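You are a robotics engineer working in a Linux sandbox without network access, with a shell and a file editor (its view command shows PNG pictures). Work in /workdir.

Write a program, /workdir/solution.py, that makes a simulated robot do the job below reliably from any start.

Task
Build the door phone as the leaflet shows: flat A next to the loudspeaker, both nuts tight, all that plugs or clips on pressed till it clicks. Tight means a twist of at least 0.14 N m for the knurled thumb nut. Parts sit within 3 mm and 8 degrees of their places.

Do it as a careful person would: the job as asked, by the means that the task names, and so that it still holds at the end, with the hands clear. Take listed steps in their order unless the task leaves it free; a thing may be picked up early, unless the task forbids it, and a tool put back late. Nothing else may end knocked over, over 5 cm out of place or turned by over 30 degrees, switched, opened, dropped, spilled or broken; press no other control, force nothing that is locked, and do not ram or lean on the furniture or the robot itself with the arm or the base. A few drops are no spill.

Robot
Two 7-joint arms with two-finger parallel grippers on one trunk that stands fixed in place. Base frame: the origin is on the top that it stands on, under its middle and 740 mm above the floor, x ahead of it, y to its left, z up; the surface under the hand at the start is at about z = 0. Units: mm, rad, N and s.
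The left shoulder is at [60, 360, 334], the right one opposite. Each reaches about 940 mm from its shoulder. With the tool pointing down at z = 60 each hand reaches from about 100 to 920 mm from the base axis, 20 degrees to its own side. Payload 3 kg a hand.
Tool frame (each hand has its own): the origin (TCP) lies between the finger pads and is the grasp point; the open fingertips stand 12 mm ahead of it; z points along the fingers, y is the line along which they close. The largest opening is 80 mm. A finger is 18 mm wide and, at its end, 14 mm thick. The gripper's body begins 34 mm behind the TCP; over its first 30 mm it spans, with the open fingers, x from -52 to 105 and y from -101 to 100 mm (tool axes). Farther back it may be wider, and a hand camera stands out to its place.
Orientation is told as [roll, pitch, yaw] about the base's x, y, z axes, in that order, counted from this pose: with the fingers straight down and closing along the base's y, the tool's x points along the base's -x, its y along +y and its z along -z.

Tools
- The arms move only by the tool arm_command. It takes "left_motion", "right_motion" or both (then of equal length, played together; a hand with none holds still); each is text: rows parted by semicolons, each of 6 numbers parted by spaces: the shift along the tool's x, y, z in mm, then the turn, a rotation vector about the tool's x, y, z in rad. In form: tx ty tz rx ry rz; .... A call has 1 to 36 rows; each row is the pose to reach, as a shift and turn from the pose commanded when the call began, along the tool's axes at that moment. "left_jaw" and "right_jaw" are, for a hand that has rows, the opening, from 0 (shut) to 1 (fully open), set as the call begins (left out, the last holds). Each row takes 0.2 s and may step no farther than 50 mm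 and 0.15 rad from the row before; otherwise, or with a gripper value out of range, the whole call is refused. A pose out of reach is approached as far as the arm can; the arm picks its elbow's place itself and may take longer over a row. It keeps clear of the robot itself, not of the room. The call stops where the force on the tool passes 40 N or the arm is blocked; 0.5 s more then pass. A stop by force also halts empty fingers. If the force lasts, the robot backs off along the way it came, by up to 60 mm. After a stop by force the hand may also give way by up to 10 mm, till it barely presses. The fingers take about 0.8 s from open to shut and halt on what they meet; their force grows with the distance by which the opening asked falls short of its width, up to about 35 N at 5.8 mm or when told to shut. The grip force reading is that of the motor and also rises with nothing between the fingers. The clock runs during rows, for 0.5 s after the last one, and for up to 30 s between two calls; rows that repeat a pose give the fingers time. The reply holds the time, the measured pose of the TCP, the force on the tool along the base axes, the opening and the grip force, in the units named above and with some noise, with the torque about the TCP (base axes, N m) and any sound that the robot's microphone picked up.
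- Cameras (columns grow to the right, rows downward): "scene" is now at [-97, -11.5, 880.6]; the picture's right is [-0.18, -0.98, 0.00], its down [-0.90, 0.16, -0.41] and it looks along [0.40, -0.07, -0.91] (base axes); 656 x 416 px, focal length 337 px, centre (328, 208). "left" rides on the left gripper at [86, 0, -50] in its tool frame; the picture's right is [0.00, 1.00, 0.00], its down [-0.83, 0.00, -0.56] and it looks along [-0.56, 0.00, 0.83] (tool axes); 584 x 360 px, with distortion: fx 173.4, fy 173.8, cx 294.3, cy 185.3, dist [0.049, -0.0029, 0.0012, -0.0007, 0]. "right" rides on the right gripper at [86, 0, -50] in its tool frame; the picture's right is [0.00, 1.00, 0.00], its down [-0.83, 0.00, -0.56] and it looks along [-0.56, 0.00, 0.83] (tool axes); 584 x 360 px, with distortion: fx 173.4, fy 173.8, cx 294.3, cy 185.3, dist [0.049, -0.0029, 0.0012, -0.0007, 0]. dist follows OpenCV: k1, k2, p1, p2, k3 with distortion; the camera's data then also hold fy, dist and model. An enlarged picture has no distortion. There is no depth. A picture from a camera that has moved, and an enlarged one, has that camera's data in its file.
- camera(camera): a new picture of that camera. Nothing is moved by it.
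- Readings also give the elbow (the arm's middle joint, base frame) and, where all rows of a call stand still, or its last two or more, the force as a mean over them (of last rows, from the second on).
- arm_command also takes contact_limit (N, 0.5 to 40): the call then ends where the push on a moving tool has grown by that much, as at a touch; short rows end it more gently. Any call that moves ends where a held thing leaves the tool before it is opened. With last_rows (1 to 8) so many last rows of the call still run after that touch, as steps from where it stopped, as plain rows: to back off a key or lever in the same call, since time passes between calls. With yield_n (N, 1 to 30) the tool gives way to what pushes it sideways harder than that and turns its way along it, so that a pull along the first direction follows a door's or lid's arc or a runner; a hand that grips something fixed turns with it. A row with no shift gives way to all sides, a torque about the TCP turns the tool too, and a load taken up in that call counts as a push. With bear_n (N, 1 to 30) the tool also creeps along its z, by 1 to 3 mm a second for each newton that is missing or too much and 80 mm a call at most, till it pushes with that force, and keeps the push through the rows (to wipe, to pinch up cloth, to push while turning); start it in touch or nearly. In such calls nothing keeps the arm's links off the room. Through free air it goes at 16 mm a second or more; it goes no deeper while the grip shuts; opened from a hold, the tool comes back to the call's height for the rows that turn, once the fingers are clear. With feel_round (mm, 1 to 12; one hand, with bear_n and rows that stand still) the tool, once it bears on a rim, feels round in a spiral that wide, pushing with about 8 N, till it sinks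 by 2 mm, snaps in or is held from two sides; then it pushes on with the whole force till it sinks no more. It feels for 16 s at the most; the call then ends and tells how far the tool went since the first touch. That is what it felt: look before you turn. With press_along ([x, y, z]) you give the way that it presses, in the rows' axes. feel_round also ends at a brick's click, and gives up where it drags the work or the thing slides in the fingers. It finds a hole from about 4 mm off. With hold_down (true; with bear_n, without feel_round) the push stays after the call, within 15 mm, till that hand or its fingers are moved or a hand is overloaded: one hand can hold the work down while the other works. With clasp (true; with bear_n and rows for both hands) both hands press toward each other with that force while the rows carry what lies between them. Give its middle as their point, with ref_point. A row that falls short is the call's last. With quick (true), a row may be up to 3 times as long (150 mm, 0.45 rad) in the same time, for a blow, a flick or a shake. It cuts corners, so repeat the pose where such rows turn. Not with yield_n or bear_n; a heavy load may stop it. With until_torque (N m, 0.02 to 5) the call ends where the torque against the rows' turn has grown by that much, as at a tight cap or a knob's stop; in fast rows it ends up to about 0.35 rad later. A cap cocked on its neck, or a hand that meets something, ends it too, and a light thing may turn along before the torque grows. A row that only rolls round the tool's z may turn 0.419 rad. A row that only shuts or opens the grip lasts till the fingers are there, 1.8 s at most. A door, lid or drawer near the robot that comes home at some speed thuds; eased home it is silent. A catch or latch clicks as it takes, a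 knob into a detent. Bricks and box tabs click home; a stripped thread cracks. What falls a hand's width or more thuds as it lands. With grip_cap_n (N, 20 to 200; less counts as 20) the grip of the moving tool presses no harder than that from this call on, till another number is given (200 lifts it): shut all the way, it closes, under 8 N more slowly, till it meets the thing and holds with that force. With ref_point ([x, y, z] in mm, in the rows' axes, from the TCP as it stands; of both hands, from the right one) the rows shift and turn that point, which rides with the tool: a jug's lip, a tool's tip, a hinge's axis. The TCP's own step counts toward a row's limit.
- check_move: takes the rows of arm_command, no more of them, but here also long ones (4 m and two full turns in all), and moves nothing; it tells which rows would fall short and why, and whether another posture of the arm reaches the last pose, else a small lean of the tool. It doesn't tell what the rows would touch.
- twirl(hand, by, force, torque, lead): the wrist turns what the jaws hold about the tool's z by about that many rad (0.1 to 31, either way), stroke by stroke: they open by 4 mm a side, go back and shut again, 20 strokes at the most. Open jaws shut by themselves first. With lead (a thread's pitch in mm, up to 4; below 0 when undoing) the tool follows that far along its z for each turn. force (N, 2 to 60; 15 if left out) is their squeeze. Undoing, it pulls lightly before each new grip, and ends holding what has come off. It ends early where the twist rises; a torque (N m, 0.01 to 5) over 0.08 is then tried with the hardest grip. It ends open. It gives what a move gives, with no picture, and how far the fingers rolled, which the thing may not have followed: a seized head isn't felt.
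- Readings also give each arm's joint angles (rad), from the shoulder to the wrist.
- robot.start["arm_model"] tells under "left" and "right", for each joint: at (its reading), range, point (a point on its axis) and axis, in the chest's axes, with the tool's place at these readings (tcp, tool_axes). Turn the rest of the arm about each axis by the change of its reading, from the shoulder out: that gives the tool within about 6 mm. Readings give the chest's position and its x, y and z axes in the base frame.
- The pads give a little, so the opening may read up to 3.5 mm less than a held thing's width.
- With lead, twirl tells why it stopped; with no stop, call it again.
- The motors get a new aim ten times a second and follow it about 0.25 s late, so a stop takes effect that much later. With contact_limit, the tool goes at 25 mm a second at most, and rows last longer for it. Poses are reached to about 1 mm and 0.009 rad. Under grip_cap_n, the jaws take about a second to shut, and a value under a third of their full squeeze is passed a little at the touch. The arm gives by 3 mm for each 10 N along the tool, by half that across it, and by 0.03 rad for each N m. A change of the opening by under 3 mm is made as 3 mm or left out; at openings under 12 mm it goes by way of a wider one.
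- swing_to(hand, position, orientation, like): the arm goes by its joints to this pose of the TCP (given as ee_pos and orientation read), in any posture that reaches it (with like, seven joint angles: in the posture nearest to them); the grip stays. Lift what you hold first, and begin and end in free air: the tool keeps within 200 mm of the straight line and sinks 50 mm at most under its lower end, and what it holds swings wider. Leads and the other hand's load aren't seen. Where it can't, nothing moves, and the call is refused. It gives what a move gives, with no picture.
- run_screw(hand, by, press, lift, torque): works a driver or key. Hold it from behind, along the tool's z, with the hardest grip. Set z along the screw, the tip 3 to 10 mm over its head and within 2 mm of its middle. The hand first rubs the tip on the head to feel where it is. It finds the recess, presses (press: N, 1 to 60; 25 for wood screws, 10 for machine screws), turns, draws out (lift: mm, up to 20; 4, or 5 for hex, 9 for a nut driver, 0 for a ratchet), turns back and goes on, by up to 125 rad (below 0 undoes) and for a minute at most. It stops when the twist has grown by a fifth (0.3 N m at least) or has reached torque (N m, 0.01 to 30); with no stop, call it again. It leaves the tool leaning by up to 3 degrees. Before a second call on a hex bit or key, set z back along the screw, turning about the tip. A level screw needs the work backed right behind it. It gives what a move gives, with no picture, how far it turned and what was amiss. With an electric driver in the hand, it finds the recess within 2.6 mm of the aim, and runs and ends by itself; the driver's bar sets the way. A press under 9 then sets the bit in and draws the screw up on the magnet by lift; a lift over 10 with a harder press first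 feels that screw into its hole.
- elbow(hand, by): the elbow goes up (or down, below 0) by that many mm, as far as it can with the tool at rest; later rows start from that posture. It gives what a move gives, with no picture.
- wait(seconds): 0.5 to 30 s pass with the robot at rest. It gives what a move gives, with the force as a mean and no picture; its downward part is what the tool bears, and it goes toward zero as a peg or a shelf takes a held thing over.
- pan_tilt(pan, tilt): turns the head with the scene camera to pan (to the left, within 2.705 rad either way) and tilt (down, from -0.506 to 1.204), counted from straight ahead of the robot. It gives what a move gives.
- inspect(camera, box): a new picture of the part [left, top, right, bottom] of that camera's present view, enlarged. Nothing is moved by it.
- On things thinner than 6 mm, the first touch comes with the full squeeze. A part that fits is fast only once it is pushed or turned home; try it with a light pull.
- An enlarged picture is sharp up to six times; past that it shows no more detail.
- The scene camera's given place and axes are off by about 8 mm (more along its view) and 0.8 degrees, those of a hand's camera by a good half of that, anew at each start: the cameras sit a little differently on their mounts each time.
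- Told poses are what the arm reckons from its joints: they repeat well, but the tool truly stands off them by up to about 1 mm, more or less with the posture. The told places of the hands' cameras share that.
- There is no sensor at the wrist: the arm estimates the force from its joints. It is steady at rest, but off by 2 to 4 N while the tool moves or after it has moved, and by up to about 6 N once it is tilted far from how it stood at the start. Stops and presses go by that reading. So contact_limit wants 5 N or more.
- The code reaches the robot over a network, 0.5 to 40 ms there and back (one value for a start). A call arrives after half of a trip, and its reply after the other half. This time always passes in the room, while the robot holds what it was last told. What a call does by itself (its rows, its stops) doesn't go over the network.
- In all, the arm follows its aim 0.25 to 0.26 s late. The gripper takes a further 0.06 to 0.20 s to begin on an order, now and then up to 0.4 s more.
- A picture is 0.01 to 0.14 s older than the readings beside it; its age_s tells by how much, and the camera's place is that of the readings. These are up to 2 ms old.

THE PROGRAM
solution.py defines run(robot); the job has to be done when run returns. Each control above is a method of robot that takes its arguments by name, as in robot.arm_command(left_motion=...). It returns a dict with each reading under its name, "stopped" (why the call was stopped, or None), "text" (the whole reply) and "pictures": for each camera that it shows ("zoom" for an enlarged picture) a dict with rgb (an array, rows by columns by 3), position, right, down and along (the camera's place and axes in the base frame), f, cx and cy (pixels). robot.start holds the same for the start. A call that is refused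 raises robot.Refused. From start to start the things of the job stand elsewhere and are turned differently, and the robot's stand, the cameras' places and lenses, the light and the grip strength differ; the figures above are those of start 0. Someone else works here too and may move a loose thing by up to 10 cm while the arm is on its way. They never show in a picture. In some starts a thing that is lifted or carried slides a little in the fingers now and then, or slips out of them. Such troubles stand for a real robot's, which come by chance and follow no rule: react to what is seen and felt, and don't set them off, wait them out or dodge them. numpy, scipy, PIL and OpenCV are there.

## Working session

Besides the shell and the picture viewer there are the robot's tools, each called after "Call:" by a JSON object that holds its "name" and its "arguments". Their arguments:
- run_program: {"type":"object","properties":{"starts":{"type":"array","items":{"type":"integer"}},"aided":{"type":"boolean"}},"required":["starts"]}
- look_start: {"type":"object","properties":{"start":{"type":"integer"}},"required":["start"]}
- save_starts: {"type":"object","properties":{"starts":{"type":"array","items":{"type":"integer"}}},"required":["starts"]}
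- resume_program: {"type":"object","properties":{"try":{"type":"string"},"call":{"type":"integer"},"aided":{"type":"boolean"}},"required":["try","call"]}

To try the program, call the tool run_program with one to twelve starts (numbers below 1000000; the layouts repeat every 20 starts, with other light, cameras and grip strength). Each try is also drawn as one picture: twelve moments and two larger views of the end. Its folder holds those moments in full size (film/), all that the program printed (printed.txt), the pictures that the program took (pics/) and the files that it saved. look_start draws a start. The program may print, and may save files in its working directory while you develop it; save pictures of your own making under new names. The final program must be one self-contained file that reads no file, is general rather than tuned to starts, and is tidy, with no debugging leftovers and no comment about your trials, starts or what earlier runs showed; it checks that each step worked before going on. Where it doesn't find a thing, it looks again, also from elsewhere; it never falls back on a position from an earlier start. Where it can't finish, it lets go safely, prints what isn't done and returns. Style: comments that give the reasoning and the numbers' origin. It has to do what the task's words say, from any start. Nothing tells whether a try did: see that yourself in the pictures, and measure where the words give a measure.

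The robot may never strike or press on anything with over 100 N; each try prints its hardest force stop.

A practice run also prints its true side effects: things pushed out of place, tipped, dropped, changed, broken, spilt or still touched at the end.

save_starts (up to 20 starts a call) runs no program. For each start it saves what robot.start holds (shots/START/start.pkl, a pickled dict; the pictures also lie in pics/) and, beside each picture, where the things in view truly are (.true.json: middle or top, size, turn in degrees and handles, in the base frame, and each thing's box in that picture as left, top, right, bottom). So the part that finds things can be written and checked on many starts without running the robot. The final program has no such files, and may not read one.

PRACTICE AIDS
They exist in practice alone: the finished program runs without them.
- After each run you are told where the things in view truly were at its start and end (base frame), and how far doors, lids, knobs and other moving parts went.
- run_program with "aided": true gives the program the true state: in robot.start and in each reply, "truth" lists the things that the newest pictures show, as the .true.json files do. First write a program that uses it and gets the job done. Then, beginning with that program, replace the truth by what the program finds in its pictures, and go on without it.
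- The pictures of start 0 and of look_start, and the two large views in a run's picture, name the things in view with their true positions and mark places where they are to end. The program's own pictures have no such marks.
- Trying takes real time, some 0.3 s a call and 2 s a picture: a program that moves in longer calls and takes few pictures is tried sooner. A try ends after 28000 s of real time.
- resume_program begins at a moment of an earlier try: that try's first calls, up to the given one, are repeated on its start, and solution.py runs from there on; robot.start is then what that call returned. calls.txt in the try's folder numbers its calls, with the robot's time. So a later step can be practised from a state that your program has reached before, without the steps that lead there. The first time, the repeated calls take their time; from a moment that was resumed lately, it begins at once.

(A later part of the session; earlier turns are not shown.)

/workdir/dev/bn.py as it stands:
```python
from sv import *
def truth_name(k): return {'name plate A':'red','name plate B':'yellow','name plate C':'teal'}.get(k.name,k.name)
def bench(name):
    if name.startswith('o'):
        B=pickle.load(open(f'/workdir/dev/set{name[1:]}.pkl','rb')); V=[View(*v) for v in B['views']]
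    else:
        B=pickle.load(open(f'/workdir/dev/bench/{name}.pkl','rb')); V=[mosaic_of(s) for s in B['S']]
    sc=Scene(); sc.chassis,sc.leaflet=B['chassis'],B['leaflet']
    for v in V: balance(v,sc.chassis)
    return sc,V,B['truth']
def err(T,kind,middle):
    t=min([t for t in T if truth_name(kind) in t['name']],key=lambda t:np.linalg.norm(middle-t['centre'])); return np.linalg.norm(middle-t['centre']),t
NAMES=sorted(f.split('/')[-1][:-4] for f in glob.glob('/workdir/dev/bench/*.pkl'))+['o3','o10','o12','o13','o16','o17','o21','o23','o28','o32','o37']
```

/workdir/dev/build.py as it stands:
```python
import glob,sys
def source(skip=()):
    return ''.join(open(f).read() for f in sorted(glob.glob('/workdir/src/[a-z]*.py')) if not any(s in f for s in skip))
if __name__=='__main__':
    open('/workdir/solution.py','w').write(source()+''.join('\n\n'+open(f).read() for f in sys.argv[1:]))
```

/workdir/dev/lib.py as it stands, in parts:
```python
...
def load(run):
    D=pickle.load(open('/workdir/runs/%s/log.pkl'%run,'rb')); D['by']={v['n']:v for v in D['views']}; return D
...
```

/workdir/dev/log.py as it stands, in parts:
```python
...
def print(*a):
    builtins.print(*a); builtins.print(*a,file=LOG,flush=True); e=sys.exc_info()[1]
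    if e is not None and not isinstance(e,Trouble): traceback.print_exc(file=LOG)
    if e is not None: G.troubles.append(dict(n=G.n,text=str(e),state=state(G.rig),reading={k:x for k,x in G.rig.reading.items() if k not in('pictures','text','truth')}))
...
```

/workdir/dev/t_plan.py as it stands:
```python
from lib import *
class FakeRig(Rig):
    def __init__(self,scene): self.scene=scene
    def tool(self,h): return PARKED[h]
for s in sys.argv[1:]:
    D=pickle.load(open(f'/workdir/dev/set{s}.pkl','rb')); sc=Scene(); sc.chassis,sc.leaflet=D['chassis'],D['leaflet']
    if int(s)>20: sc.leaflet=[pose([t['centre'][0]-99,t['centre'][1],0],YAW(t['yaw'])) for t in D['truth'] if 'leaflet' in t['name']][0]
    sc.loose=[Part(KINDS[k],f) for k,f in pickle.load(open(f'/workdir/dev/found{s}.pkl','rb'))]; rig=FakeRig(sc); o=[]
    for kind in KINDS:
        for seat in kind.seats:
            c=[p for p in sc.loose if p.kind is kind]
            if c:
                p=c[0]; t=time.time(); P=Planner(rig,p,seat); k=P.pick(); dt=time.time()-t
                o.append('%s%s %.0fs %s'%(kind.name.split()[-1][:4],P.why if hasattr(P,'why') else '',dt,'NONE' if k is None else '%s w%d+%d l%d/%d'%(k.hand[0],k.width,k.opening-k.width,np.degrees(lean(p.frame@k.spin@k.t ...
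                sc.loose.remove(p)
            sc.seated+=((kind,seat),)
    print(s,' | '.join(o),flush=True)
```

```bash
cd /workdir && cat src/f_rig.py src/h_find.py
```

```text
# ---------------------------------------------------------------------------
# Moving the robot and taking its pictures
# ---------------------------------------------------------------------------

SWING_HEIGHT = 150.0  # a swing may sink by 50 mm, and the tallest part is 61 mm high
HOVER, STANDOFF = 95.0, 45.0  # from where a hand takes its first and its last look before it grips
STIFFNESS = 3.3  # N for each mm that the arm gives along the tool
FAST, SLOW = 45.0, 3.0  # mm a row; a touch at the slow pace stays far under 100 N
TOUCH = 7.0  # N; the force reading wanders by up to 4 N while the arm moves
PARKED = {hand: pose([360, 400 * side, 600], DOWN) for hand, side in HANDS.items()}


class Trouble(Exception):
    """A step didn't go as planned."""


class Refused(Trouble):
    """The robot turned a call down, and nothing moved."""


class Slipped(Trouble):
    """A part has fallen out of the fingers."""


class Cramped(Trouble):
    """The fingers have no room beside a part."""


def told_frame(picture):
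    axes = np.c_[picture["right"], picture["down"], picture["along"]]
    return pose(picture["position"], Rotation.from_matrix(axes).as_matrix())


def backed_off(tool, distance):
    return shifted(tool, -distance * tool[:3, 2])


def raised(tool, height):
    """The tool drawn back along its fingers to at least that height."""
    return backed_off(tool, max(height - tool[2, 3], 0) / max(-tool[2, 2], 0.6))


class Rig:
    """The robot, with what it last read and what its hands hold."""

    def __init__(self, robot, scene):
        self.robot, self.scene, self.reading = robot, scene, robot.start
        self.held = None
        self.clicks = 0
        self.lenses = {name: robot.start["pictures"][name] for name in ("scene", *HANDS)}
        self.told_mounts = {hand: inverse(self.tool(hand)) @ told_frame(self.lenses[hand]) for hand in HANDS}
        self.corrections = {hand: np.eye(4) for hand in HANDS}  # of the cameras' mounts, in the tool's frame
        self.gains = {hand: np.ones(3, np.float32) for hand in HANDS}  # of the cameras' red, green and blue

    def call(self, name, **arguments):
        try:
            reply = getattr(self.robot, name)(**arguments)
        except self.robot.Refused as refusal:
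            raise Refused(f"the robot refused: {refusal}") from None
        if "left_ee_pos" in reply:
            self.reading = reply
        # A catch snaps as it takes and pops as it lets go.
        heard = "".join(line for line in reply["text"].splitlines() if line.startswith("heard"))
        self.clicks += heard.count("snap") - heard.count("pop")
        return reply

    def tool(self, hand):
        axes = Rotation.from_euler("xyz", self.reading[hand + "_orientation"]).as_matrix() @ DOWN
        return pose(self.reading[hand + "_ee_pos"], axes)

    def joints(self, hand):
        return np.array(self.reading[hand + "_joint angles"])

    def opening(self, hand):
        return self.reading[hand + "_gripper_width"]

    def force(self, hand):
        return np.array(self.reading[hand + "_wrist_force"])

    def check_hold(self):
        part = self.held
        if part and self.opening(part.hand) < part.width - min(3, part.width / 2):
            self.held, part.frame = None, self.tool(part.hand) @ inverse(part.hold)
            self.scene.lose(part)
            raise Slipped(f"the {part.kind.name} slipped out of the fingers")

    def rows(self, hand, steps, opening=None, **options):
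        if opening is not None:
            options[hand + "_jaw"] = float(np.clip(opening / FULL_OPENING, 0, 1))
        options[hand + "_motion"] = ";".join(" ".join(f"{x:.4f}" for x in step) for step in steps)
        reply = self.call("arm_command", **options)
        self.check_hold()
        return reply

    def grip(self, hand, opening):
        """Set the jaws and wait for them."""
        self.rows(hand, np.zeros((3, 6)), opening)

    def slide(self, hand, target, pace=FAST, **options):
        """Go straight toward a pose; tells whether a force stopped the hand on its way."""
        for _ in range(4):
            way = step_between(self.tool(hand), target)
            count = int(max(np.linalg.norm(way[:3]) / pace, np.linalg.norm(way[3:]) / 0.14)) + 1
            reply = self.rows(hand, [way * (k + 1) / count for k in range(min(count, 36))], **options)
            if reply["stopped"] or count <= 36:
                break
        return bool(reply["stopped"])

    def move(self, hand, target, pace=FAST, **options):
        """Go straight to a pose through free air."""
        for allowed in (0.8, 4):
            if self.slide(hand, target, pace, **options):
                break
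            if not differs(self.tool(hand), target, allowed, allowed / 80):
                return
        raise Trouble(f"the {hand} hand didn't get to {target[:3, 3].round()}")

    def feel(self, hand, target, limit=TOUCH):
        """Go slowly toward a pose; tells whether the hand touched something."""
        return self.slide(hand, target, SLOW, contact_limit=limit)

    def creep(self, hand, shift):
        step = np.r_[shift @ self.tool(hand)[:3, :3], 0, 0, 0]
        return self.rows(hand, [step / 2, step, step, step])

    def press(self, hand, free, force, home):
        """Push down in steps till that force is reached or something clicks; free is the force read before the touch."""
        clicks = self.clicks
        for _ in range(8):
            missing = force - (self.force(hand) - free)[2]
            # Once the hand is well below where it should end, the part is sliding between the pads.
            if missing < 2 or self.clicks > clicks or self.tool(hand)[2, 3] < home[2, 3] - 2:
                return
            if self.creep(hand, -EZ * min(missing / (STIFFNESS + 0.5), 2.5))["stopped"]:
                return

    def ease_off(self, hand, free, direction, clearance=0.0):
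        """Take back a push: after a touch the arm's aim lies deeper than the hand, by as much as the arm gives."""
        push = -(self.force(hand) - free) @ direction
        if push > 3 or clearance:
            self.creep(hand, -direction * (max(push, 0) / STIFFNESS + clearance))

    def posture(self, hand, tool, room, near=None, other=None):
        """(cost, joints) for a pose, with the other arm parked unless its joints are given."""
        other_arm = parked_balls(OTHER[hand]) if other is None else obstacle(OTHER[hand], other)
        return best_posture(hand, tool, room, other_arm, near)

    def load_balls(self, hand):
        """The fingers and what they hold, in the tool's frame."""
        balls = FINGER_BEADS
        if self.held and self.held.hand == hand:
            balls = np.vstack([balls, as_balls(place(inverse(self.held.hold), self.held.kind.shape.points[::20]))])
        return balls

    def swing(self, hand, joints):
        """Go to a posture by the joints; tells whether the controller agreed to it."""
        tool = arm_balls(hand, joints)[3][0]
        angles = Rotation.from_matrix(tool[:3, :3] @ DOWN).as_euler("xyz")
        try:
            reply = self.call("swing_to", hand=hand, position=tool[:3, 3].tolist(), orientation=angles.tolist(),
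                              like=joints.tolist())
        except Refused:
            return False
        self.check_hold()
        if reply["stopped"]:
            raise Trouble(f"the {hand} arm was stopped in a swing")
        return True

    def go_by_joints(self, hand, joints):
        """Swings keep a wider margin from the robot than rows do, so rows take over where a swing is refused."""
        start = self.joints(hand)
        for hop in np.linspace(start, joints, int(np.abs(joints - start).max() / 0.6) + 2)[1:]:
            if self.swing(hand, joints):
                return
            if not self.swing(hand, hop):
                self.move(hand, arm_balls(hand, hop)[3][0])

    def travel(self, hand, target, other=None):
        """Up, over by a swing of the joints, and down to a pose in free air."""
        if other is None:
            self.park(OTHER[hand])
        self.swing_over(hand, target, other)

    def swing_over(self, hand, target, other):
        # Parts that weren't seen yet may stand anywhere on the table.
        room, above = Blocks(self.scene.blocks() + [block((4000, 4000), 0, 40)]), raised(target, SWING_HEIGHT)
        if self.tool(hand)[2, 3] < SWING_HEIGHT - 5:
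            self.slide(hand, raised(self.tool(hand), SWING_HEIGHT))
        load, other_arm = self.load_balls(hand), obstacle(OTHER[hand], self.joints(OTHER[hand]))
        ends = [self.posture(hand, above, room, near, other)[1] for near in (None, self.joints(hand))]
        passages = [Passage(hand, self.joints(hand), end, load, room, other_arm) for end in ends if end is not None]
        route = next(filter(None, (passage.route(effort) for effort in range(4) for passage in passages)), None)
        if route is None:
            raise Trouble(f"the {hand} arm finds no way to {target[:3, 3].round()}")
        for joints in route:
            self.go_by_joints(hand, joints)
        if differs(self.tool(hand), target, 8, 0.04):
            self.move(hand, target)

    def park(self, hand):
        if np.linalg.norm(self.tool(hand)[:3, 3] - PARKED[hand][:3, 3]) > 10:
            self.swing_over(hand, PARKED[hand], self.joints(OTHER[hand]))

    def camera_mount(self, hand):
        return self.corrections[hand] @ self.told_mounts[hand]

    def view(self, camera, point, half):
        """An enlarged picture that reaches so many mm above and below that point."""
        lens = self.lenses[camera]
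        whole = View(lens, self.tool(camera) @ self.camera_mount(camera) if camera in HANDS else told_frame(lens))
        # Enlarging past six times shows no more.
        zoom = np.clip(whole.size[1] / (2 * half * whole.scale(point)), 1, 6)
        size = whole.size / zoom
        corner = np.clip(whole.project(point) - size / 2, 0, whole.size - size)
        box = np.round(np.r_[corner, corner + size]).astype(int).tolist()
        picture = self.call("inspect", camera=camera, box=box)["pictures"]["zoom"]
        if camera not in HANDS:
            return View(picture, told_frame(picture))
        tool = self.tool(camera)
        view = View(picture, tool @ self.corrections[camera] @ inverse(tool) @ told_frame(picture))
        view.rgb *= self.gains[camera]
        view.screens = [(finger_shape(self.opening(hand)), self.tool(hand)) for hand in HANDS
                        if np.linalg.norm(self.tool(hand)[:3, 3] - tool[:3, 3]) < 150]
        return view


@functools.lru_cache(maxsize=None)
def parked_balls(hand):
    joints = best_posture(hand, PARKED[hand], Blocks([TABLE]), TRUNK[:1])[1]
    return obstacle(hand, joints)


# ---------------------------------------------------------------------------
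# Finding the parts
# ---------------------------------------------------------------------------

# Scores of a match. From near, a part gets 0.45 and more; from afar, a faint one 0.37; chance gives up to 0.4.
CERTAIN, LIKELY, FAINT, POSSIBLE = 0.6, 0.42, 0.36, 0.3


def grounded(kind, axes):
    """The frame of a part with these axes that stands on z = 0 with its middle over the origin."""
    return pose(np.r_[-axes[:2] @ kind.shape.middle, -(kind.shape.corners @ axes[2]).min()], axes)


@functools.lru_cache(maxsize=None)
def attitudes(kind, leaning):
    """The ways in which a part can lie on a level top, or lean on something."""
    ups = np.array(kind.rests)
    if leaning and kind.symmetry == 0:
        ups = about(1, np.linspace(0, np.pi, 13)) @ EZ
    elif leaning and kind is COVER:
        # The phone that it may fall on lifts an end of it by up to 20 degrees, or a side by up to 45.
        ups = unit(np.array(list(itertools.product((0, -0.25, 0.25), (0, -0.6, 0.6), [1]))))
    elif leaning:
        ups = spread_directions(130)
        ups = ups[(ups[:, 1] >= 0) | (kind.symmetry == 1)]
    # Steps in yaw move the part's rim by about 5 mm, or by 14 mm in the rough search for a leaning part.
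    turns = max(24, int(kind.shape.radius * 0.45)) if leaning else max(36, int(kind.shape.radius * 1.2))
    frames = []
    for up in ups:
        count = turns if abs(up[2]) < 0.99 else turns // kind.symmetry if kind.symmetry else 1
        frames += [grounded(kind, turn(EZ * 2 * np.pi * k / turns) @ shortest_turn(up, EZ)) for k in range(count)]
    return np.array(frames)


def turned_about(frame, point, vector):
    return pose(point + turn(vector) @ (frame[:3, 3] - point), turn(vector) @ frame[:3, :3])


def sharpened(shape, view, frame):
    """A coarse guess, improved by trying the attitudes and places round it."""
    for angle in (0.14, 0.07):
        vectors = np.array(list(itertools.product((0, -1, 1), repeat=3))) * min(angle, 3 / shape.radius)
        frames = [turned_about(frame, place(frame, shape.middle), vector) for vector in vectors]
        frame = best_placings(shape, view, frames, grid_shifts(2.1, 0.7), 1)[0][1]
    return frame


def narrowed_down(view, frame):
    """A rough guess of the cover, improved from coarse to fine; each step moves its picture by about a cell."""
    for cell in (4, 4, 4, 2.6, 2.6, 1.3, 1.3):
        middle = place(frame, COVER.shape.middle)
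        steps = np.array(list(itertools.product((0, -1, 1), repeat=4))) * cell * [0.05, 0.025, 0.008, 3]
        frames = [shifted(turned_about(frame, middle, frame[:3, :3] @ step[:3]), step[3] * unit(middle - view.eye))
                  for step in steps]
        # Only its holes tell one end from the other.
        frames.append(frame @ pose(axes=about(2, np.pi)))
        frame = best_placings(COVER.shape, view, frames, grid_shifts(3 * cell, cell), 1, cell)[0][1]
    return frame


def stem_contrast(frame, view):
    """How much brighter a bell push's body is than its stem, as a logarithm; a low figure if the stem is hidden."""
    marks, _, paints = stencil(PUSH.shape, ((view.eye - frame[:3, 3]) @ frame[:3, :3] @ SIGHT_LINES.T).argmax())
    levels = view.sample(view.project(place(frame, marks[None, EDGE_MARKS:EDGE_MARKS + FACE_MARKS])))[0].mean(-1) + 30
    stem = paints[:FACE_MARKS] == PAINT_MAP["dark"]
    return np.log(np.percentile(levels[~stem], 85) / np.median(levels[stem])) if 0 < stem.mean() < 1 else 0.2


def judged(scene, kind, frame, view, slack, screens):
    """The part fitted to the picture from that first guess, scored by its edges and its paints."""
    screens = [*screens, *scene.nests_under(place(frame, kind.shape.middle))]
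    fit = fit_edges(kind.shape, frame, view, slack, (2.0, 1.2, 0.7), screens)
    # A stripe has a part's sides but not its ends. A real part has half of its share or more in every direction.
    found = min(fit.found, 0.1 + 1.6 * fit.weakest)
    # A side that shows few edges fits almost anything, so few edges count for less.
    doubt = 3 * kind.shape.radius
    edges = (found * fit.length + 0.3 * doubt) / (fit.length + doubt)
    painted = stencil_scores(kind.shape, view, fit.frame[None], grid_shifts(1, 0.5), 0.65).max()
    # Any grey streak could pass for chrome, but a real push shows a contrast of 0.65 or more to its black stem.
    flatness = np.clip(0.65 - stem_contrast(fit.frame, view), 0, 1) if kind is PUSH else 0
    return Part(kind, fit.frame, 0.65 * edges + 0.35 * painted - 0.3 * flatness)


def lowered(kind, frame, view, level):
    """The frame slid along the line of sight, so that its picture stays the same, till it touches that level."""
    sight = place(frame, kind.shape.middle) - view.eye
    return shifted(frame, sight * (level - place(frame, kind.shape.corners)[:, 2].min()) / sight[2])


def rests_of(kind):
    """The part's ways of lying, each as (its rank, the direction that is up in it)."""
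    rests = list(enumerate(kind.rests))
    return rests + [(number, -rest) for number, rest in rests if kind.symmetry == 2 and not rest[2]]


def nearest_rest(kind, frame):
    rests = rests_of(kind)
    if kind.symmetry == 0:
        rests = [(number, rest if rest[2] else unit(frame[2, :3] * [1, 1, 0])) for number, rest in rests]
    return max(rests, key=lambda rest: rest[1] @ frame[2, :3])


def settled(scene, kind, frame, view, screens=()):
    """The part fitted freely, or, if that does about as well, as lying flat on the board or the table."""
    free = judged(scene, kind, frame, view, leeway(frame, np.eye(3), [4, 4, 3], [0.15] * 3), screens)
    number, up = nearest_rest(kind, free.frame)
    tilt, options = angle_between(up, free.frame[2, :3]), [free]
    # A free fit always gains a little by chance, and most parts lie in their usual way.
    free.score -= 0.04 if tilt > 0.13 else 0.08
    if tilt < 0.35 and not scene.over_phone(free.middle):
        flat = turned_about(free.frame, free.middle, turn_vector(shortest_turn(free.frame[:3, :3] @ up, EZ)))
        for level in (0, BOARD_TOP):
            start = lowered(kind, flat, view, level)
            # On the board its middle has to be over it; on the table no part of it may be in the board.
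            if (scene.level(place(start, kind.shape.middle), 3) if level
                    else not scene.level(place(start, kind.shape.corners), -5).any()):
                slack = leeway(start, np.eye(3), [3, 3, 0.4], [0.001, 0.001, 0.1])
                options.append(judged(scene, kind, start, view, slack, screens))
    part = max(options, key=lambda option: option.score)
    part.score -= 0.04 * (number > 0)
    return part


def showing(views, point, margin):
    """The views that show the point with so many mm to spare, the nearest first."""
    return sorted((view for view in views if view.inside(view.project(point), margin * view.scale(point))),
                  key=lambda view: np.linalg.norm(view.eye - point))


def paint_area(view, paint, point, radius):
    """Square millimetres of that paint near the point that nothing known explains."""
    maps, shrink = view.cues(point, 0.65)
    scale = view.scale(point) * shrink
    (left, top), reach = (view.project(point) * shrink).astype(int) + MARGIN, int(radius * scale)
    patch = maps[PAINT_MAP[paint], max(top - reach, 0):top + reach, max(left - reach, 0):left + reach]
    return cv2.erode(np.uint8(patch > 150), np.ones((3, 3))).sum() / scale ** 2


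def distrust(mistaken, kind, frame):
    """What to take off the score of a match, if a hand has come there in vain before."""
    middle = place(frame, kind.shape.middle)
    return 0.1 * sum(part.kind is kind and np.linalg.norm(part.middle - middle) < 15 for part in mistaken)


def sightings_of(scene, kind, views, spots, pitch, leaning, mistaken):
    """The likeliest places of that kind of part round these spots, each fitted."""
    radius, guesses = kind.shape.radius, []
    rough = leaning and kind is COVER
    step = 9 if rough else 2.5 if leaning or radius > 40 else 1.5
    for spot in spots:
        middle = spot + 12 * EZ
        for view in showing(views, middle, -pitch / 2)[:1]:
            if paint_area(view, kind.paint, middle, pitch / 2 + (0 if leaning else 0.6 * radius)) > 8:
                frames = attitudes(kind, leaning) + pose(spot) - np.eye(4)
                shifts = grid_shifts(pitch / 2 + 1, step)
                guesses += [(score - distrust(mistaken, kind, frame), frame, view)
                            for score, frame in best_placings(kind.shape, view, frames, shifts, 6, step / 2.3)]
    parts, tried = [], []
    for score, frame, view in sorted(guesses, key=lambda guess: -guess[0]):
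        middle = place(frame, kind.shape.middle)
        rivals = [up for other, up in tried if np.linalg.norm(middle - other) < 12]
        # Each place gets a few fits, in attitudes that differ.
        if (score > 0.28 and len(rivals) < 4 and all(up @ frame[:3, 2] < 0.97 for up in rivals)
                and len(tried) < 4 * (len(kind.seats) + 1)):
            tried.append((middle, frame[:3, 2]))
            frame = narrowed_down(view, frame) if rough else frame
            parts.append(settled(scene, kind, sharpened(kind.shape, view, frame) if leaning else frame, view))
            parts[-1].score -= distrust(mistaken, kind, parts[-1].frame)
    return parts


def overlap(one, other):
    """Do two parts claim the same space?"""
    def inside(part, host):
        points = as_balls(place(part.frame, part.kind.shape.points[::5]))
        return (Blocks(placed_blocks(host.frame, host.kind.blocks)).gaps(points) < 1).mean()
    return max(inside(one, other), inside(other, one)) > 0.15


def search(scene, views, wanted, centre, reach, known, mistaken=(), least=LIKELY, anywhere=False):
    """Look for parts of the wanted kinds, within reach (x, y) of a place, apart from the known ones.

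    With anywhere, the phone and the nests are searched too.
    """
    pitch = 36
    spots = centre + grid_shifts(max(reach), pitch)
    # The robot's own feet are left out: their bolts could pass for parts.
    spots = [scene.ground(spot) for spot in spots
             if (np.abs(spot - centre)[:2] <= reach).all() and ball_gap(as_balls([spot]), TRUNK) > 5]
    seated = [Part(kind, scene.seat_frame(seat)) for kind, seat in scene.seated if not (anywhere and kind is COVER)]
    found = []
    # The most telling parts come first, so that what they cover can't mislead the search for the rest.
    for kind in (*PLATES, FOB, SPEAKER, CAMERA, COVER, BEZEL, NUT, HOOD, PUSH):
        count, sightings, twins = wanted.count(kind), [], [part for part in seated if part.kind is kind]
        # A poor match of a part lying flat may be a good one of that part leaning.
        for leaning, enough in ((False, CERTAIN), (True, least)):
            if not count:
                break
            # Nests, sockets and print could pass for the colourless parts; the vivid ones may stand in nests.
            plain = kind.paint in ("dark", "steel", "chrome") and not anywhere
            things = ([(FIXTURE, scene.chassis), (CAPTION, scene.chassis)] * plain
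                      + [(part.kind.shape, part.frame) for part in [*seated, *known, *found]])
            for view in views:
                # A cover that leans lies on top of such things.
                view.explain([(LEAFLET, scene.leaflet)] + view.screens + things * (not leaning or kind is not COVER))
            sightings += sightings_of(scene, kind, views, spots, pitch, leaning, mistaken)
            for part in sorted(sightings, key=lambda part: -part.score):
                if count and part.score > enough and not any(overlap(part, rival) for rival in [*twins, *known, *found]):
                    found.append(part)
                    count -= 1
    for view in views:
        view.forget_cues()
    return found
```

```bash
cd /workdir && cat dev/plans.sh; ls dev; cat dev/lib.py; cat dev/t39.py; ls runs | tail -70
```

```text
cd /workdir/dev; export OPENBLAS_NUM_THREADS=1; (python3 t_plan.py 0 1 2 3 5 8 10 12 > /tmp/p1.txt &  python3 t_plan.py 13 16 17 21 23 28 32 37 > /tmp/p2.txt; wait); cat /tmp/p1.txt /tmp/p2.txt | python3 -c "
import sys,re
for l in sys.stdin:
    s,rest=l.strip().split(' ',1)
    print(s,' | '.join(x.strip().replace('inf, ','-') for x in rest.split('|') if 'inf' in x or 'NONE' in x or re.search(r'\[([4-9]|\d\d)\.',x) or 'push' in x))"
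__pycache__
base0.py
bench
bn.py
both.sh
build.py
cols.pkl
crops.py
d_cal.py
d_ch2.py
d_ch3.py
d_chassis.py
d_cover.py
d_fob.py
d_leaf.py
d_nests.py
d_parts.py
d_pl.py
d_sw.py
dims.py
dist.py
e.sh
ed.py
fake.py
found0.pkl
found1.pkl
found10.pkl
found12.pkl
found13.pkl
found16.pkl
found17.pkl
found2.pkl
found21.pkl
found23.pkl
found28.pkl
found3.pkl
found32.pkl
found37.pkl
found5.pkl
found8.pkl
kin.py
layouts.pkl
layouts.py
lib.py
log.py
mk.sh
mkbench.py
mkpush.py
mont.py
mounts.pkl
ov.py
p.sh
plans.sh
prep.py
prep_old.py
probe.py
rec.py
rect.py
rows0.pkl
rows21.pkl
set0.pkl
set1.pkl
set10.pkl
set12.pkl
set13.pkl
set16.pkl
set17.pkl
set2.pkl
set21.pkl
set23.pkl
set28.pkl
set3.pkl
set32.pkl
set37.pkl
set5.pkl
set8.pkl
show_set.py
snap.sh
st_rows.py
sv.py
t1.py
t10.py
t11.py
t12.py
t13.py
t14.py
t15.py
t16.py
t17.py
t18.py
t19.py
t2.py
t20.py
t21.py
t22.py
t23.py
t24.py
t25.py
t26.py
t27.py
t28.py
t29.py
t3.py
t30.py
t31.py
t32.py
t33.py
t34.py
t35.py
t36.py
t37.py
t38.py
t39.py
t4.py
t40.py
t41.py
t42.py
t43.py
t5.py
t6.py
t7.py
t8.py
t9.py
t_b.py
t_cal.py
t_cal2.py
t_col.py
t_find.py
t_gap.py
t_hand.py
t_hold.py
t_hood.py
t_look.py
t_nut.py
t_plan.py
t_probe.py
t_prof.py
t_push.py
t_r.py
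t_route.py
t_scene.py
t_search.py
t_shove.py
t_why.py
tr.py
unused.py
x1.py
x2.py
x3.py
x4.py
x_data.py
x_drag.py
x_drop.py
x_fall.py
x_hood.py
x_survey.py
x_sv.py
x_under.py
xb.py
import sys,pickle,glob,time; sys.path.insert(0,'/workdir/dev')
import build
exec(build.source(),globals())
def told(p):
    U,_,V=np.linalg.svd(np.c_[p['right'],p['down'],p['along']]); return pose(p['position'],U@V)
def tool_of(r,h): return pose(r[h+'_ee_pos'],Rotation.from_euler('xyz',r[h+'_orientation']).as_matrix()@DOWN)
def draw(view,items,s=2,g=1.4):
    im=cv2.resize(np.clip(255*(view.rgb[...,::-1]/255)**(1/g),0,255).astype(np.uint8),None,fx=s,fy=s,interpolation=cv2.INTER_CUBIC)
    for shape,frame in items:
        i=shape.visible_edges(place(inverse(frame),view.eye)); P=place(frame,shape.points[i]); P=P[view.clear(P)]
        for u,v in (view.project(P)+.5)*s-.5: cv2.circle(im,(int(u*16),int(v*16)),8,(255,0,255),-1,cv2.LINE_AA,4)
    return im
def sheet(ims,cols,w=584,out='/workdir/v/a.png',rot=True):
    ims=[cv2.resize(i[::-1,::-1] if rot else i,(w,int(w*i.shape[0]/i.shape[1]) if i.shape[0]==i.shape[1] else int(w*360/584)),interpolation=cv2.INTER_AREA) for i in ims]
    while len(ims)%cols: ims.append(ims[0]*0)
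    cv2.imwrite(out,np.vstack([np.hstack(ims[k:k+cols]) for k in range(0,len(ims),cols)]))
YAW=lambda d: turn(EZ*np.radians(d))
SURVEYS={int(f.split('start')[1].split('/')[0]):f for f in glob.glob('/workdir/runs/00[78]_start*/survey.pkl')}
np.set_printoptions(precision=2,suppress=True,linewidth=170)
def load(run):
    D=pickle.load(open('/workdir/runs/%s/log.pkl'%run,'rb')); D['by']={v['n']:v for v in D['views']}; return D
def view_of(v):
    P=dict(v['picture']); P['rgb']=cv2.imdecode(P['rgb'],1); w=View(P,v['frame']); r=v['reading']
    if v['camera'] in HANDS:
        w.rgb*=v['state'].get('gains',{}).get(v['camera'],v.get('gain',1))
        t=tool_of(r,v['camera']); w.screens=[(finger_shape(r[h+'_gripper_width']),tool_of(r,h)) for h in HANDS if np.linalg.norm(tool_of(r,h)[:3,3]-t[:3,3])<150]
    return w
def part_of(p): return None if p is None else Part(**dict(p,kind=KINDS[p['kind']]))
def scene_of(d):
    s=Scene(); s.chassis,s.leaflet,s.loose,s.seated=d['chassis'],d['leaflet'],[part_of(p) for p in d['loose']],tuple((KINDS[k],x) for k,x in d['seated']); s.failed=[f for f in d['failed'] if len(f)==2]; return s
class FakeRig(Rig):
    def __init__(self,d,reading):
        self.scene=scene_of(d); self.reading=reading; self.held=part_of(d['held']); self.corrections=d['corr']
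from lib import *
import os
for d in sorted(glob.glob('/workdir/runs/04[0-9]_start*'))+sorted(glob.glob('/workdir/runs/03[78]_start*')):
    r=os.path.basename(d)
    if not os.path.exists(d+'/log.pkl'): continue
    D=load(r)
    for v in D['views']:
        if abs(v['half']-110.9)<.1 and v['state']['held']:
            w=view_of(v); sc=scene_of(v['state']); held=part_of(v['state']['held']); w.screens.append((COVER.shape,held.frame))
            rig=FakeRig(v['state'],v['reading']); measure_chassis(rig,w); sc=rig.scene; o=[]
            for kind,seat in sc.seated:
                rest=[(k.shape,sc.seat_frame(s)) for k,s in sc.seated if s!=seat and abs(s[0]-seat[0])<45]+[(assembly(()),sc.chassis)]
                home=spun_toward(kind,sc.seat_frame(seat),w.eye-place(sc.chassis,seat))
                fit=fit_edges(kind.shape,home,w,leeway(home,np.eye(3),[1.5]*3,[.05]*3),screens=rest); st=step_between(home,fit.frame)
                top=np.linalg.norm(place(home,kind.shape.corners)-place(fit.frame,kind.shape.corners),axis=1).max()
                o.append('%2d/%3d/%.1f'%(fit.found*100,fit.length,top))
            print(r[:3],r[9:],v['n'],*o,flush=True)
034_start49
034_start50
034_start51
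034_start52
034_start53
034_start56
034_start7
035_start44
035_start51
035_start52
035_start53
035_start54
035_start55
035_start56
035_start57
035_start58
035_start59
035_start66
035_start69
036_start0
037_start44
037_start46
037_start49
037_start50
037_start51
037_start52
037_start53
037_start54
038_start45
038_start48
038_start54
038_start55
038_start56
038_start57
038_start58
038_start59
039_start100
039_start101
039_start102
039_start103
039_start104
039_start105
039_start106
039_start107
040_start100
040_start102
040_start103
040_start106
040_start107
040_start108
040_start109
040_start110
041_start108
042_start108
043_start111
043_start112
043_start113
043_start114
043_start115
043_start116
043_start117
043_start118
044_start119
044_start120
044_start121
044_start122
044_start123
044_start124
044_start125
044_start126
```

```bash
cd /workdir && cat dev/log.py dev/x_drop.py /tmp/drop1.py dev/mk.sh
```

```text
# dev wrapper: logs, records views, saves states for resume
import pickle,time,traceback
np.set_printoptions(precision=2,suppress=True,linewidth=170)
class G: troubles=[]; moves=[]; n=0; views=[]; states={}; truth=[]; t0=time.time(); depth=0; rig=None; picture=None
RESUME=globals().get('RESUME'); LIMIT=globals().get('LIMIT',99)
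import builtins,sys
LOG=open('log.txt','w')
def say(*a): builtins.print('%4d %4.0f'%(G.n,G.rig.reading['time_s']),'  '*G.depth+' '.join(str(x) for x in a),flush=True,file=LOG)
def print(*a):
    builtins.print(*a); builtins.print(*a,file=LOG,flush=True); e=sys.exc_info()[1]
    if e is not None and not isinstance(e,Trouble): traceback.print_exc(file=LOG)
    if e is not None: G.troubles.append(dict(n=G.n,text=str(e),state=state(G.rig),reading={k:x for k,x in G.rig.reading.items() if k not in('pictures','text','truth')}))
_call=Rig.call
def _c(self,name,**a):
    G.n+=1
    try: r=_call(self,name,**a)
    except Refused as t:
        if name=='swing_to': say('REFUSED swing',a['hand'][0],np.round(a['position']),np.round(a['like'],2),str(t)[41:70] if 'no way there' not in str(t) else '')
        else: say('REFUSED',str(t)[:150])
        G.moves.append((G.n,name,a,str(t)))
        raise
    if name!='inspect': G.moves.append((G.n,name,a,{k:x for k,x in self.reading.items() if k not in('pictures','text','truth')}))
    if name=='inspect': G.picture=r['pictures']['zoom']; G.truth=r.get('truth') or []
    extra=[l for l in r['text'].split('\n') if not l.startswith(('left_','right_','chest','head ','time','stops so')) and 'joints allow' not in l and name!='inspect']
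    if extra:
        h=a.get('hand') or ('left' if 'left_motion' in a else 'right')
        say('>',name[:5],h[0],self.tool(h)[:3,3].round(1),'F',self.force(h),' / '.join(extra).replace('the force on the tool changed by as much as was asked; the commanded pose now lies on the row\'s line','TOUCH')[:260])
    return r
Rig.call=_c
_view=Rig.view
def _v(self,camera,point,half):
    v=_view(self,camera,point,half); P=dict(G.picture); P['rgb']=cv2.imencode('.jpg',P['rgb'],[1,97])[1]
    G.views.append(dict(n=G.n,camera=camera,point=point,half=half,picture=P,frame=v.frame,truth=G.truth,reading={k:x for k,x in self.reading.items() if k not in('pictures','text','truth')},state=state(self)))
    return v
Rig.view=_v
def pp(p): return None if p is None else dict(p.__dict__,kind=KINDS.index(p.kind))
def state(rig):
    s=rig.scene
    return dict(chassis=s.chassis,leaflet=s.leaflet,loose=[pp(p) for p in s.loose],seated=[(KINDS.index(k),x) for k,x in s.seated],held=pp(rig.held),corr=dict(rig.corrections),gains=dict(rig.gains),lost_at=s.lost_at,failed=list(s.failed))
def restore(rig,d):
    s=rig.scene; P=lambda p:None if p is None else Part(**dict(p,kind=KINDS[p['kind']]))
    s.chassis,s.leaflet,s.loose,s.seated,rig.held,rig.corrections=d['chassis'],d['leaflet'],[P(p) for p in d['loose']],tuple((KINDS[k],x) for k,x in d['seated']),P(d['held']),d['corr']
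    rig.gains=d.get('gains') or {h:np.ones(3,np.float32) for h in HANDS}
    s.lost_at,s.failed=d['lost_at'],[f for f in d['failed'] if len(f)==2]
def terr(p):
    n={'name plate A':'red','name plate B':'yellow','name plate C':'teal'}.get(p.kind.name,p.kind.name); c=[t for t in G.truth if n in t['name']]
    if not c: return ''
    t=min(c,key=lambda t:np.linalg.norm(p.middle-t['centre'])); yaw=np.degrees(np.arctan2(p.frame[1,0],p.frame[0,0]))
    return 'err%s tilt %d/%d'%((p.middle-t['centre']).round(1),np.degrees(np.arccos(np.clip(p.frame[2,2],-1,1))),t['tilt'])+(' yaw %d/%d'%(yaw,t['yaw']) if p.kind.symmetry else '')
def wrap(name,after=None,before=None):
    f=globals()[name]
    def g(*a,**k):
        x=before(*a,**k) if before else None
        r=f(*a,**k)
        if after: after(r,x,*a,**k)
        return r
    globals()[name]=g
def mark(rig,*a,**k): G.states[G.n]=state(rig)
wrap('look_at',lambda r,x,rig,hand,part,afresh:say('look',hand[0],afresh,r,'%.2f'%part.score,part.middle.round(1),'moved %.1f'%np.linalg.norm(part.middle-x),terr(part)),lambda rig,hand,part,afresh:part.middle)
wrap('measure_hold',lambda r,x,rig,view:say('hold %.2f'%rig.held.score,'change',step_between(inverse(x),inverse(rig.held.hold)),terr(rig.held)),lambda rig,view:rig.held.hold)
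wrap('measure_chassis',lambda r,x,rig,view:say('chassis',rig.scene.chassis[:3,3],'change',step_between(x,rig.scene.chassis)[:3],'%.2f/%d'%(G.fit.found,G.fit.length)),lambda rig,view:rig.scene.chassis)
wrap('track',lambda r,x,*a,**k:setattr(G,'fit',r))
wrap('close_on',lambda r,x,rig,part,pick:say('gripped',pick.hand[0],'w%.1f/%d'%(rig.opening(pick.hand),pick.width),'open +%.1f'%(pick.opening-pick.width),'lean %d/%d'%(np.degrees(lean(rig.tool(pick.hand))),np.degrees(lean(pick.hold))),pick.hold[:3,3]))
wrap('insert',lambda r,x,rig,home:say('inserted',r,(rig.tool(rig.held.hand)-home)[:3,3],'miss',*G.miss[-4:]))
wrap('tighten',lambda r,x,*a:say('tight',r))
wrap('sits_right',lambda r,x,rig,hand,part,seat:say('SITS',r,'%.2f'%part.score,place(inverse(rig.scene.seat_frame(seat)),part.frame[:3,3]),terr(part)))
wrap('survey',lambda r,x,sc,*a,**k:say('survey: missing',[k.name for k in missing_kinds(G.rig)],'low',[(p.kind.name,round(float(p.score),2)) for p in sc.loose if p.score<.5]))
for _n in ('take','carry_on','hunt'): wrap(_n,None,mark)
for _n in ('take','set_down','hand_over','seat_part','hunt','press_home','make_room','unscrew','look_into_phone'): wrap(_n,None,lambda rig,*a,_n=_n,**k:say('==',_n,a[0].kind.name if a and hasattr(a[0],'kind') else '','(%ds)'%(time.time()-G.t0)))
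_feel=Rig.feel
def _f(self,hand,target,*a,**k):
    r=_feel(self,hand,target,*a,**k); G.miss.append((self.tool(hand)-target)[:2,3].round(1)); return r
Rig.feel=_f; G.miss=[]
_press=Rig.press
def _p(self,hand,free,force,home):
    _press(self,hand,free,force,home); say('pressed',force,'F',self.force(hand)-free,'left %.1f'%(self.tool(hand)[2,3]-home[2,3]))
Rig.press=_p
_build=build_in
def build_in(rig,kind,seat):
    if (kind,seat) in rig.scene.seated: return
    if len(rig.scene.seated)>=LIMIT: raise Trouble('limit')
    _build(rig,kind,seat)
_init=Rig.__init__; _ready=get_ready
def _i(self,robot,scene):
    G.rig=self
    if not RESUME: return _init(self,robot,scene)
    D=pickle.load(open('/workdir/runs/%s/log.pkl'%RESUME[0],'rb')); G.n=RESUME[1]
    self.robot,self.scene,self.reading,self.held,self.clicks=robot,scene,robot.start,None,0
    self.lenses,self.told_mounts=D['lenses'],D['told']; restore(self,D['states'][RESUME[1]])
Rig.__init__=_i
def get_ready(rig):
    if not RESUME: _ready(rig)
_run=run
def run(robot):
    try: _run(robot)
    finally:
        pickle.dump(dict(troubles=G.troubles,moves=G.moves,views=G.views,states=G.states,lenses=G.rig.lenses,told=G.rig.told_mounts),open('log.pkl','wb')); say('end (%ds) cpu %ds %dMB'%(time.time()-G.t0,time.process_time(),__import__('resource').getrusage(0).ru_maxrss//1024))
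# dev only: let go of held parts at random moments, to test the recovery
import random
G.rnd=None; G.plan={}; G.held_calls=0; G.last_step=-1
_call2=Rig.call
def _d(self,name,**a):
    if G.rnd is None:
        G.rnd=random.Random(int(self.robot.start['pictures']['scene']['rgb'].sum())+SEED)
        G.plan={k:G.rnd.randint(*{COVER:(2,4),PUSH:(1,9)}.get(kind,(1,5))) for k,(kind,_) in enumerate(STEPS) if G.rnd.random()<ODDS.get(kind.name,ODDS[''])}
        say('PLAN drops',{STEPS[k][0].name+str(k):n for k,n in G.plan.items()})
    step=len(self.scene.seated)
    if step!=G.last_step: G.last_step,G.held_calls=step,0
    p=self.held
    if p and step in G.plan and name in('arm_command','swing_to') and not any(k in a for k in('contact_limit','bear_n','left_jaw','right_jaw')) and self.tool(p.hand)[2,3]>60 \
            and np.linalg.norm(self.tool('left')[:3,3]-self.tool('right')[:3,3])>60:
        G.held_calls+=1
        if G.held_calls>=G.plan[step]:
            del G.plan[step]; h=p.hand
            if p.kind is COVER and self.tool(h)[2,3]>85:
                U=G.rnd.uniform; T=self.tool(h); T=pose(place(self.scene.chassis,[U(-25,25),U(-25,25),U(90,130)]),turn(EZ*U(-.35,.35))@T[:3,:3]); way=step_between(self.tool(h),T)
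                _call2(self,'arm_command',**{h+'_motion':';'.join(' '.join('%.4f'%x for x in way*(k+1)/10) for k in range(10))}); a=None
            say('DROP',p.kind.name,self.tool(h)[:3,3].round()); z='0 0 0 0 0 0'
            _call2(self,'arm_command',**{h+'_motion':';'.join([z]*5),h+'_jaw':min(1,(p.width+14)/80)})
            _call2(self,'arm_command',**{h+'_motion':';'.join([z]*5),h+'_jaw':0})
            if a is None: return _call2(self,'wait',seconds=.5)
    return _call2(self,name,**a)
Rig.call=_d
SEED=2; ODDS={'':0.15,'cover':1.0,'rain hood':0.5,'thumb nut':.3,'lens bezel':.5}
# mk.sh [LIMIT] [RUN CALL]: build solution.py with the dev wrapper
cd /workdir; echo "LIMIT=${1:-99}" > /tmp/opt.py; [ -n "$2" ] && echo "RESUME=('$2',$3)" >> /tmp/opt.py
python3 dev/build.py /tmp/opt.py dev/log.py $EXTRA && python3 -m pyflakes solution.py 2>/dev/null | head; wc -l solution.py
```

```bash
cd /workdir/dev && cat > t44.py <<'EOF'
from lib import *
import os
for d in sorted(glob.glob('/workdir/runs/04[0-9]_start*'))+sorted(glob.glob('/workdir/runs/03[278]_start*')):
    r=os.path.basename(d)
    if not os.path.exists(d+'/log.pkl'): continue
    D=load(r)
    for v in D['views']:
        if abs(v['half']-110.9)<.1 and v['state']['held']:
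            h=v['state']['held']; H=h['hold']
            print(r,v['n'],h['hand'],'camera side lean %d'%np.degrees(np.arcsin(H[2,0])),'roll %d'%np.degrees(np.arcsin(H[2,1])),H[:3,3].round(),'x along',H[0,0].round())
EOF
OPENBLAS_NUM_THREADS=1 python3 t44.py; grep -h "cover" ../runs/040_start10[27]/log.txt | head -30
```

```text
040_start102 430 left camera side lean 0 roll 0 [ 0.  0. 18.] x along -1.0
040_start106 491 left camera side lean 0 roll 0 [-0.  0. 35.] x along -1.0
040_start108 469 left camera side lean 0 roll 0 [-1. -0. 32.] x along -1.0
040_start109 448 right camera side lean 0 roll 0 [-0.  0. 34.] x along 1.0
040_start110 440 right camera side lean 0 roll 0 [-1.  0. 35.] x along 1.0
043_start111 471 right camera side lean 0 roll 0 [-0.  0. 31.] x along 1.0
043_start112 443 right camera side lean 0 roll 0 [-2.  1. 30.] x along 1.0
043_start113 456 right camera side lean 0 roll 0 [-0. -1. 31.] x along 1.0
043_start114 460 right camera side lean 0 roll 0 [-1.  1. 31.] x along 1.0
043_start114 484 left camera side lean 35 roll 0 [ 7.  1. 34.] x along -1.0
043_start115 486 right camera side lean 0 roll 0 [-1. -0. 33.] x along 1.0
043_start116 575 left camera side lean 0 roll -4 [ 1. -1. 30.] x along 1.0
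043_start117 452 right camera side lean 0 roll 0 [-0.  1. 30.] x along 1.0
043_start118 413 right camera side lean 0 roll 0 [ 0. -1. 29.] x along 1.0
044_start120 449 left camera side lean 0 roll 4 [ 0. -1. 28.] x along -1.0
044_start123 550 left camera side lean 0 roll 4 [ 0. -1. 29.] x along -1.0
044_start124 409 left camera side lean 0 roll 0 [-0. -0. 34.] x along -1.0
044_start124 467 left camera side lean 0 roll 0 [-0. -1. 25.] x along -1.0
044_start125 499 right camera side lean 0 roll 0 [ 0.  0. 35.] x along 1.0
044_start126 611 right camera side lean 0 roll 0 [ 0. -1. 34.] x along 1.0
032_start0 442 left camera side lean 0 roll 5 [-1. -1. 29.] x along -1.0
032_start1 418 right camera side lean 0 roll -4 [-1. -0. 25.] x along 1.0
032_start2 424 left camera side lean 0 roll 0 [-0.  0. 29.] x along -1.0
032_start8 487 left camera side lean 0 roll 0 [-0.  1. 32.] x along -1.0
037_start44 440 right camera side lean 0 roll 0 [ 0.  1. 35.] x along 1.0
037_start46 513 left camera side lean 0 roll 0 [-0.  1. 34.] x along -1.0
037_start49 438 right camera side lean 0 roll 0 [-0. -0. 34.] x along 1.0
037_start50 421 left camera side lean 0 roll 0 [ 1.  0. 33.] x along -1.0
037_start51 447 right camera side lean 0 roll 0 [-0. -0. 31.] x along 1.0
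037_start52 454 right camera side lean 0 roll 0 [ 0. -0. 29.] x along 1.0
037_start53 459 right camera side lean 0 roll 0 [-0. -1. 31.] x along 1.0
038_start45 431 left camera side lean 0 roll 0 [-1. -0. 35.] x along -1.0
038_start48 473 left camera side lean 0 roll 0 [ 0.  0. 32.] x along -1.0
038_start54 461 right camera side lean 0 roll 0 [ 0.  0. 29.] x along 1.0
038_start55 446 left camera side lean 0 roll 0 [ 1. -0. 32.] x along -1.0
038_start56 544 left camera side lean 0 roll 5 [-0. -1. 29.] x along -1.0
038_start57 469 right camera side lean 0 roll 0 [ 1.  0. 30.] x along 1.0
038_start58 415 right camera side lean 0 roll 0 [-0.  1. 27.] x along 1.0
038_start59 444 right camera side lean 0 roll 0 [ 1.  0. 34.] x along 1.0
 413  585 == take cover (992s)
 426  602 == seat_part cover (1012s)
Not built in: camera module, loudspeaker, fob reader, name plate A, name plate B, name plate C, bell push, bell push, bell push, cover, thumb nut, thumb nut, lens bezel, rain hood.
```

```bash
cd /workdir && cat runs/039_start102/printed.txt runs/039_start107/printed.txt; ls runs/039_start102/pics | head -5; ls runs/039_start102/pics | wc -l; cat dev/t43.py; sed -n 425,470p runs/039_start102/calls.txt | cut -c1-170
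```

```text
cover: the cover didn't go in
The door phone is built.
cover: the cover didn't go in
cover: the cover didn't go in
cover: the cover didn't go in
The door phone is built.
000_left.json
000_left.png
000_right.json
000_right.png
000_scene.json
286
from bn import *
for name in NAMES:
    sc,V,T=bench(name); H=pickle.load(open(f'bench/{name}.hyp','rb')); o=[]
    for k,F,s,chosen in sorted(H,key=lambda h:-h[2]):
        if KINDS[k] is COVER:
            d,t=err(T,COVER,place(F,COVER.shape.middle)); o.append((round(float(s),2),int(d),int(np.degrees(np.arccos(min(F[2,2],1))))))
    far=sorted([(round(float(s),2),KINDS[k].name.split()[-1]) for k,F,s,c in H if err(T,KINDS[k],place(F,KINDS[k].shape.middle))[0]>(150 if KINDS[k] is COVER else 15)],reverse=True)[:2]
    print(name,'cover (score,dist,tilt)',o[:4],'| others false',far)
425 624.0 s inspect
426 627.0 s arm_command
427 629.1 s arm_command
428 629.2 s inspect
429 630.4 s arm_command
430 631.4 s arm_command
431 633.5 s arm_command
432 634.8 s arm_command
433 636.1 s arm_command
434 637.5 s arm_command
435 638.8 s arm_command
436 640.1 s arm_command
437 641.5 s arm_command
438 641.5 s inspect
439 646.7 s arm_command
440 649.4 s swing_to
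441 650.3 s arm_command
442 650.3 s inspect
443 654.3 s arm_command
444 654.3 s inspect
445 655.1 s arm_command
446 658.4 s arm_command
447 660.0 s arm_command
448 660.9 s arm_command
449 661.8 s arm_command
450 661.9 s inspect
451 663.0 s arm_command
452 666.3 s swing_to
453 667.2 s arm_command
454 667.2 s inspect
455 667.4 s inspect
456 668.7 s arm_command
457 670.8 s arm_command
458 670.8 s inspect
459 672.7 s arm_command
460 673.6 s arm_command
461 674.8 s arm_command
462 676.2 s arm_command
463 676.9 s arm_command
464 739.4 s twirl
465 740.1 s arm_command
466 799.6 s twirl
467 800.4 s arm_command
468 801.1 s arm_command
469 824.3 s twirl
470 825.0 s arm_command
```

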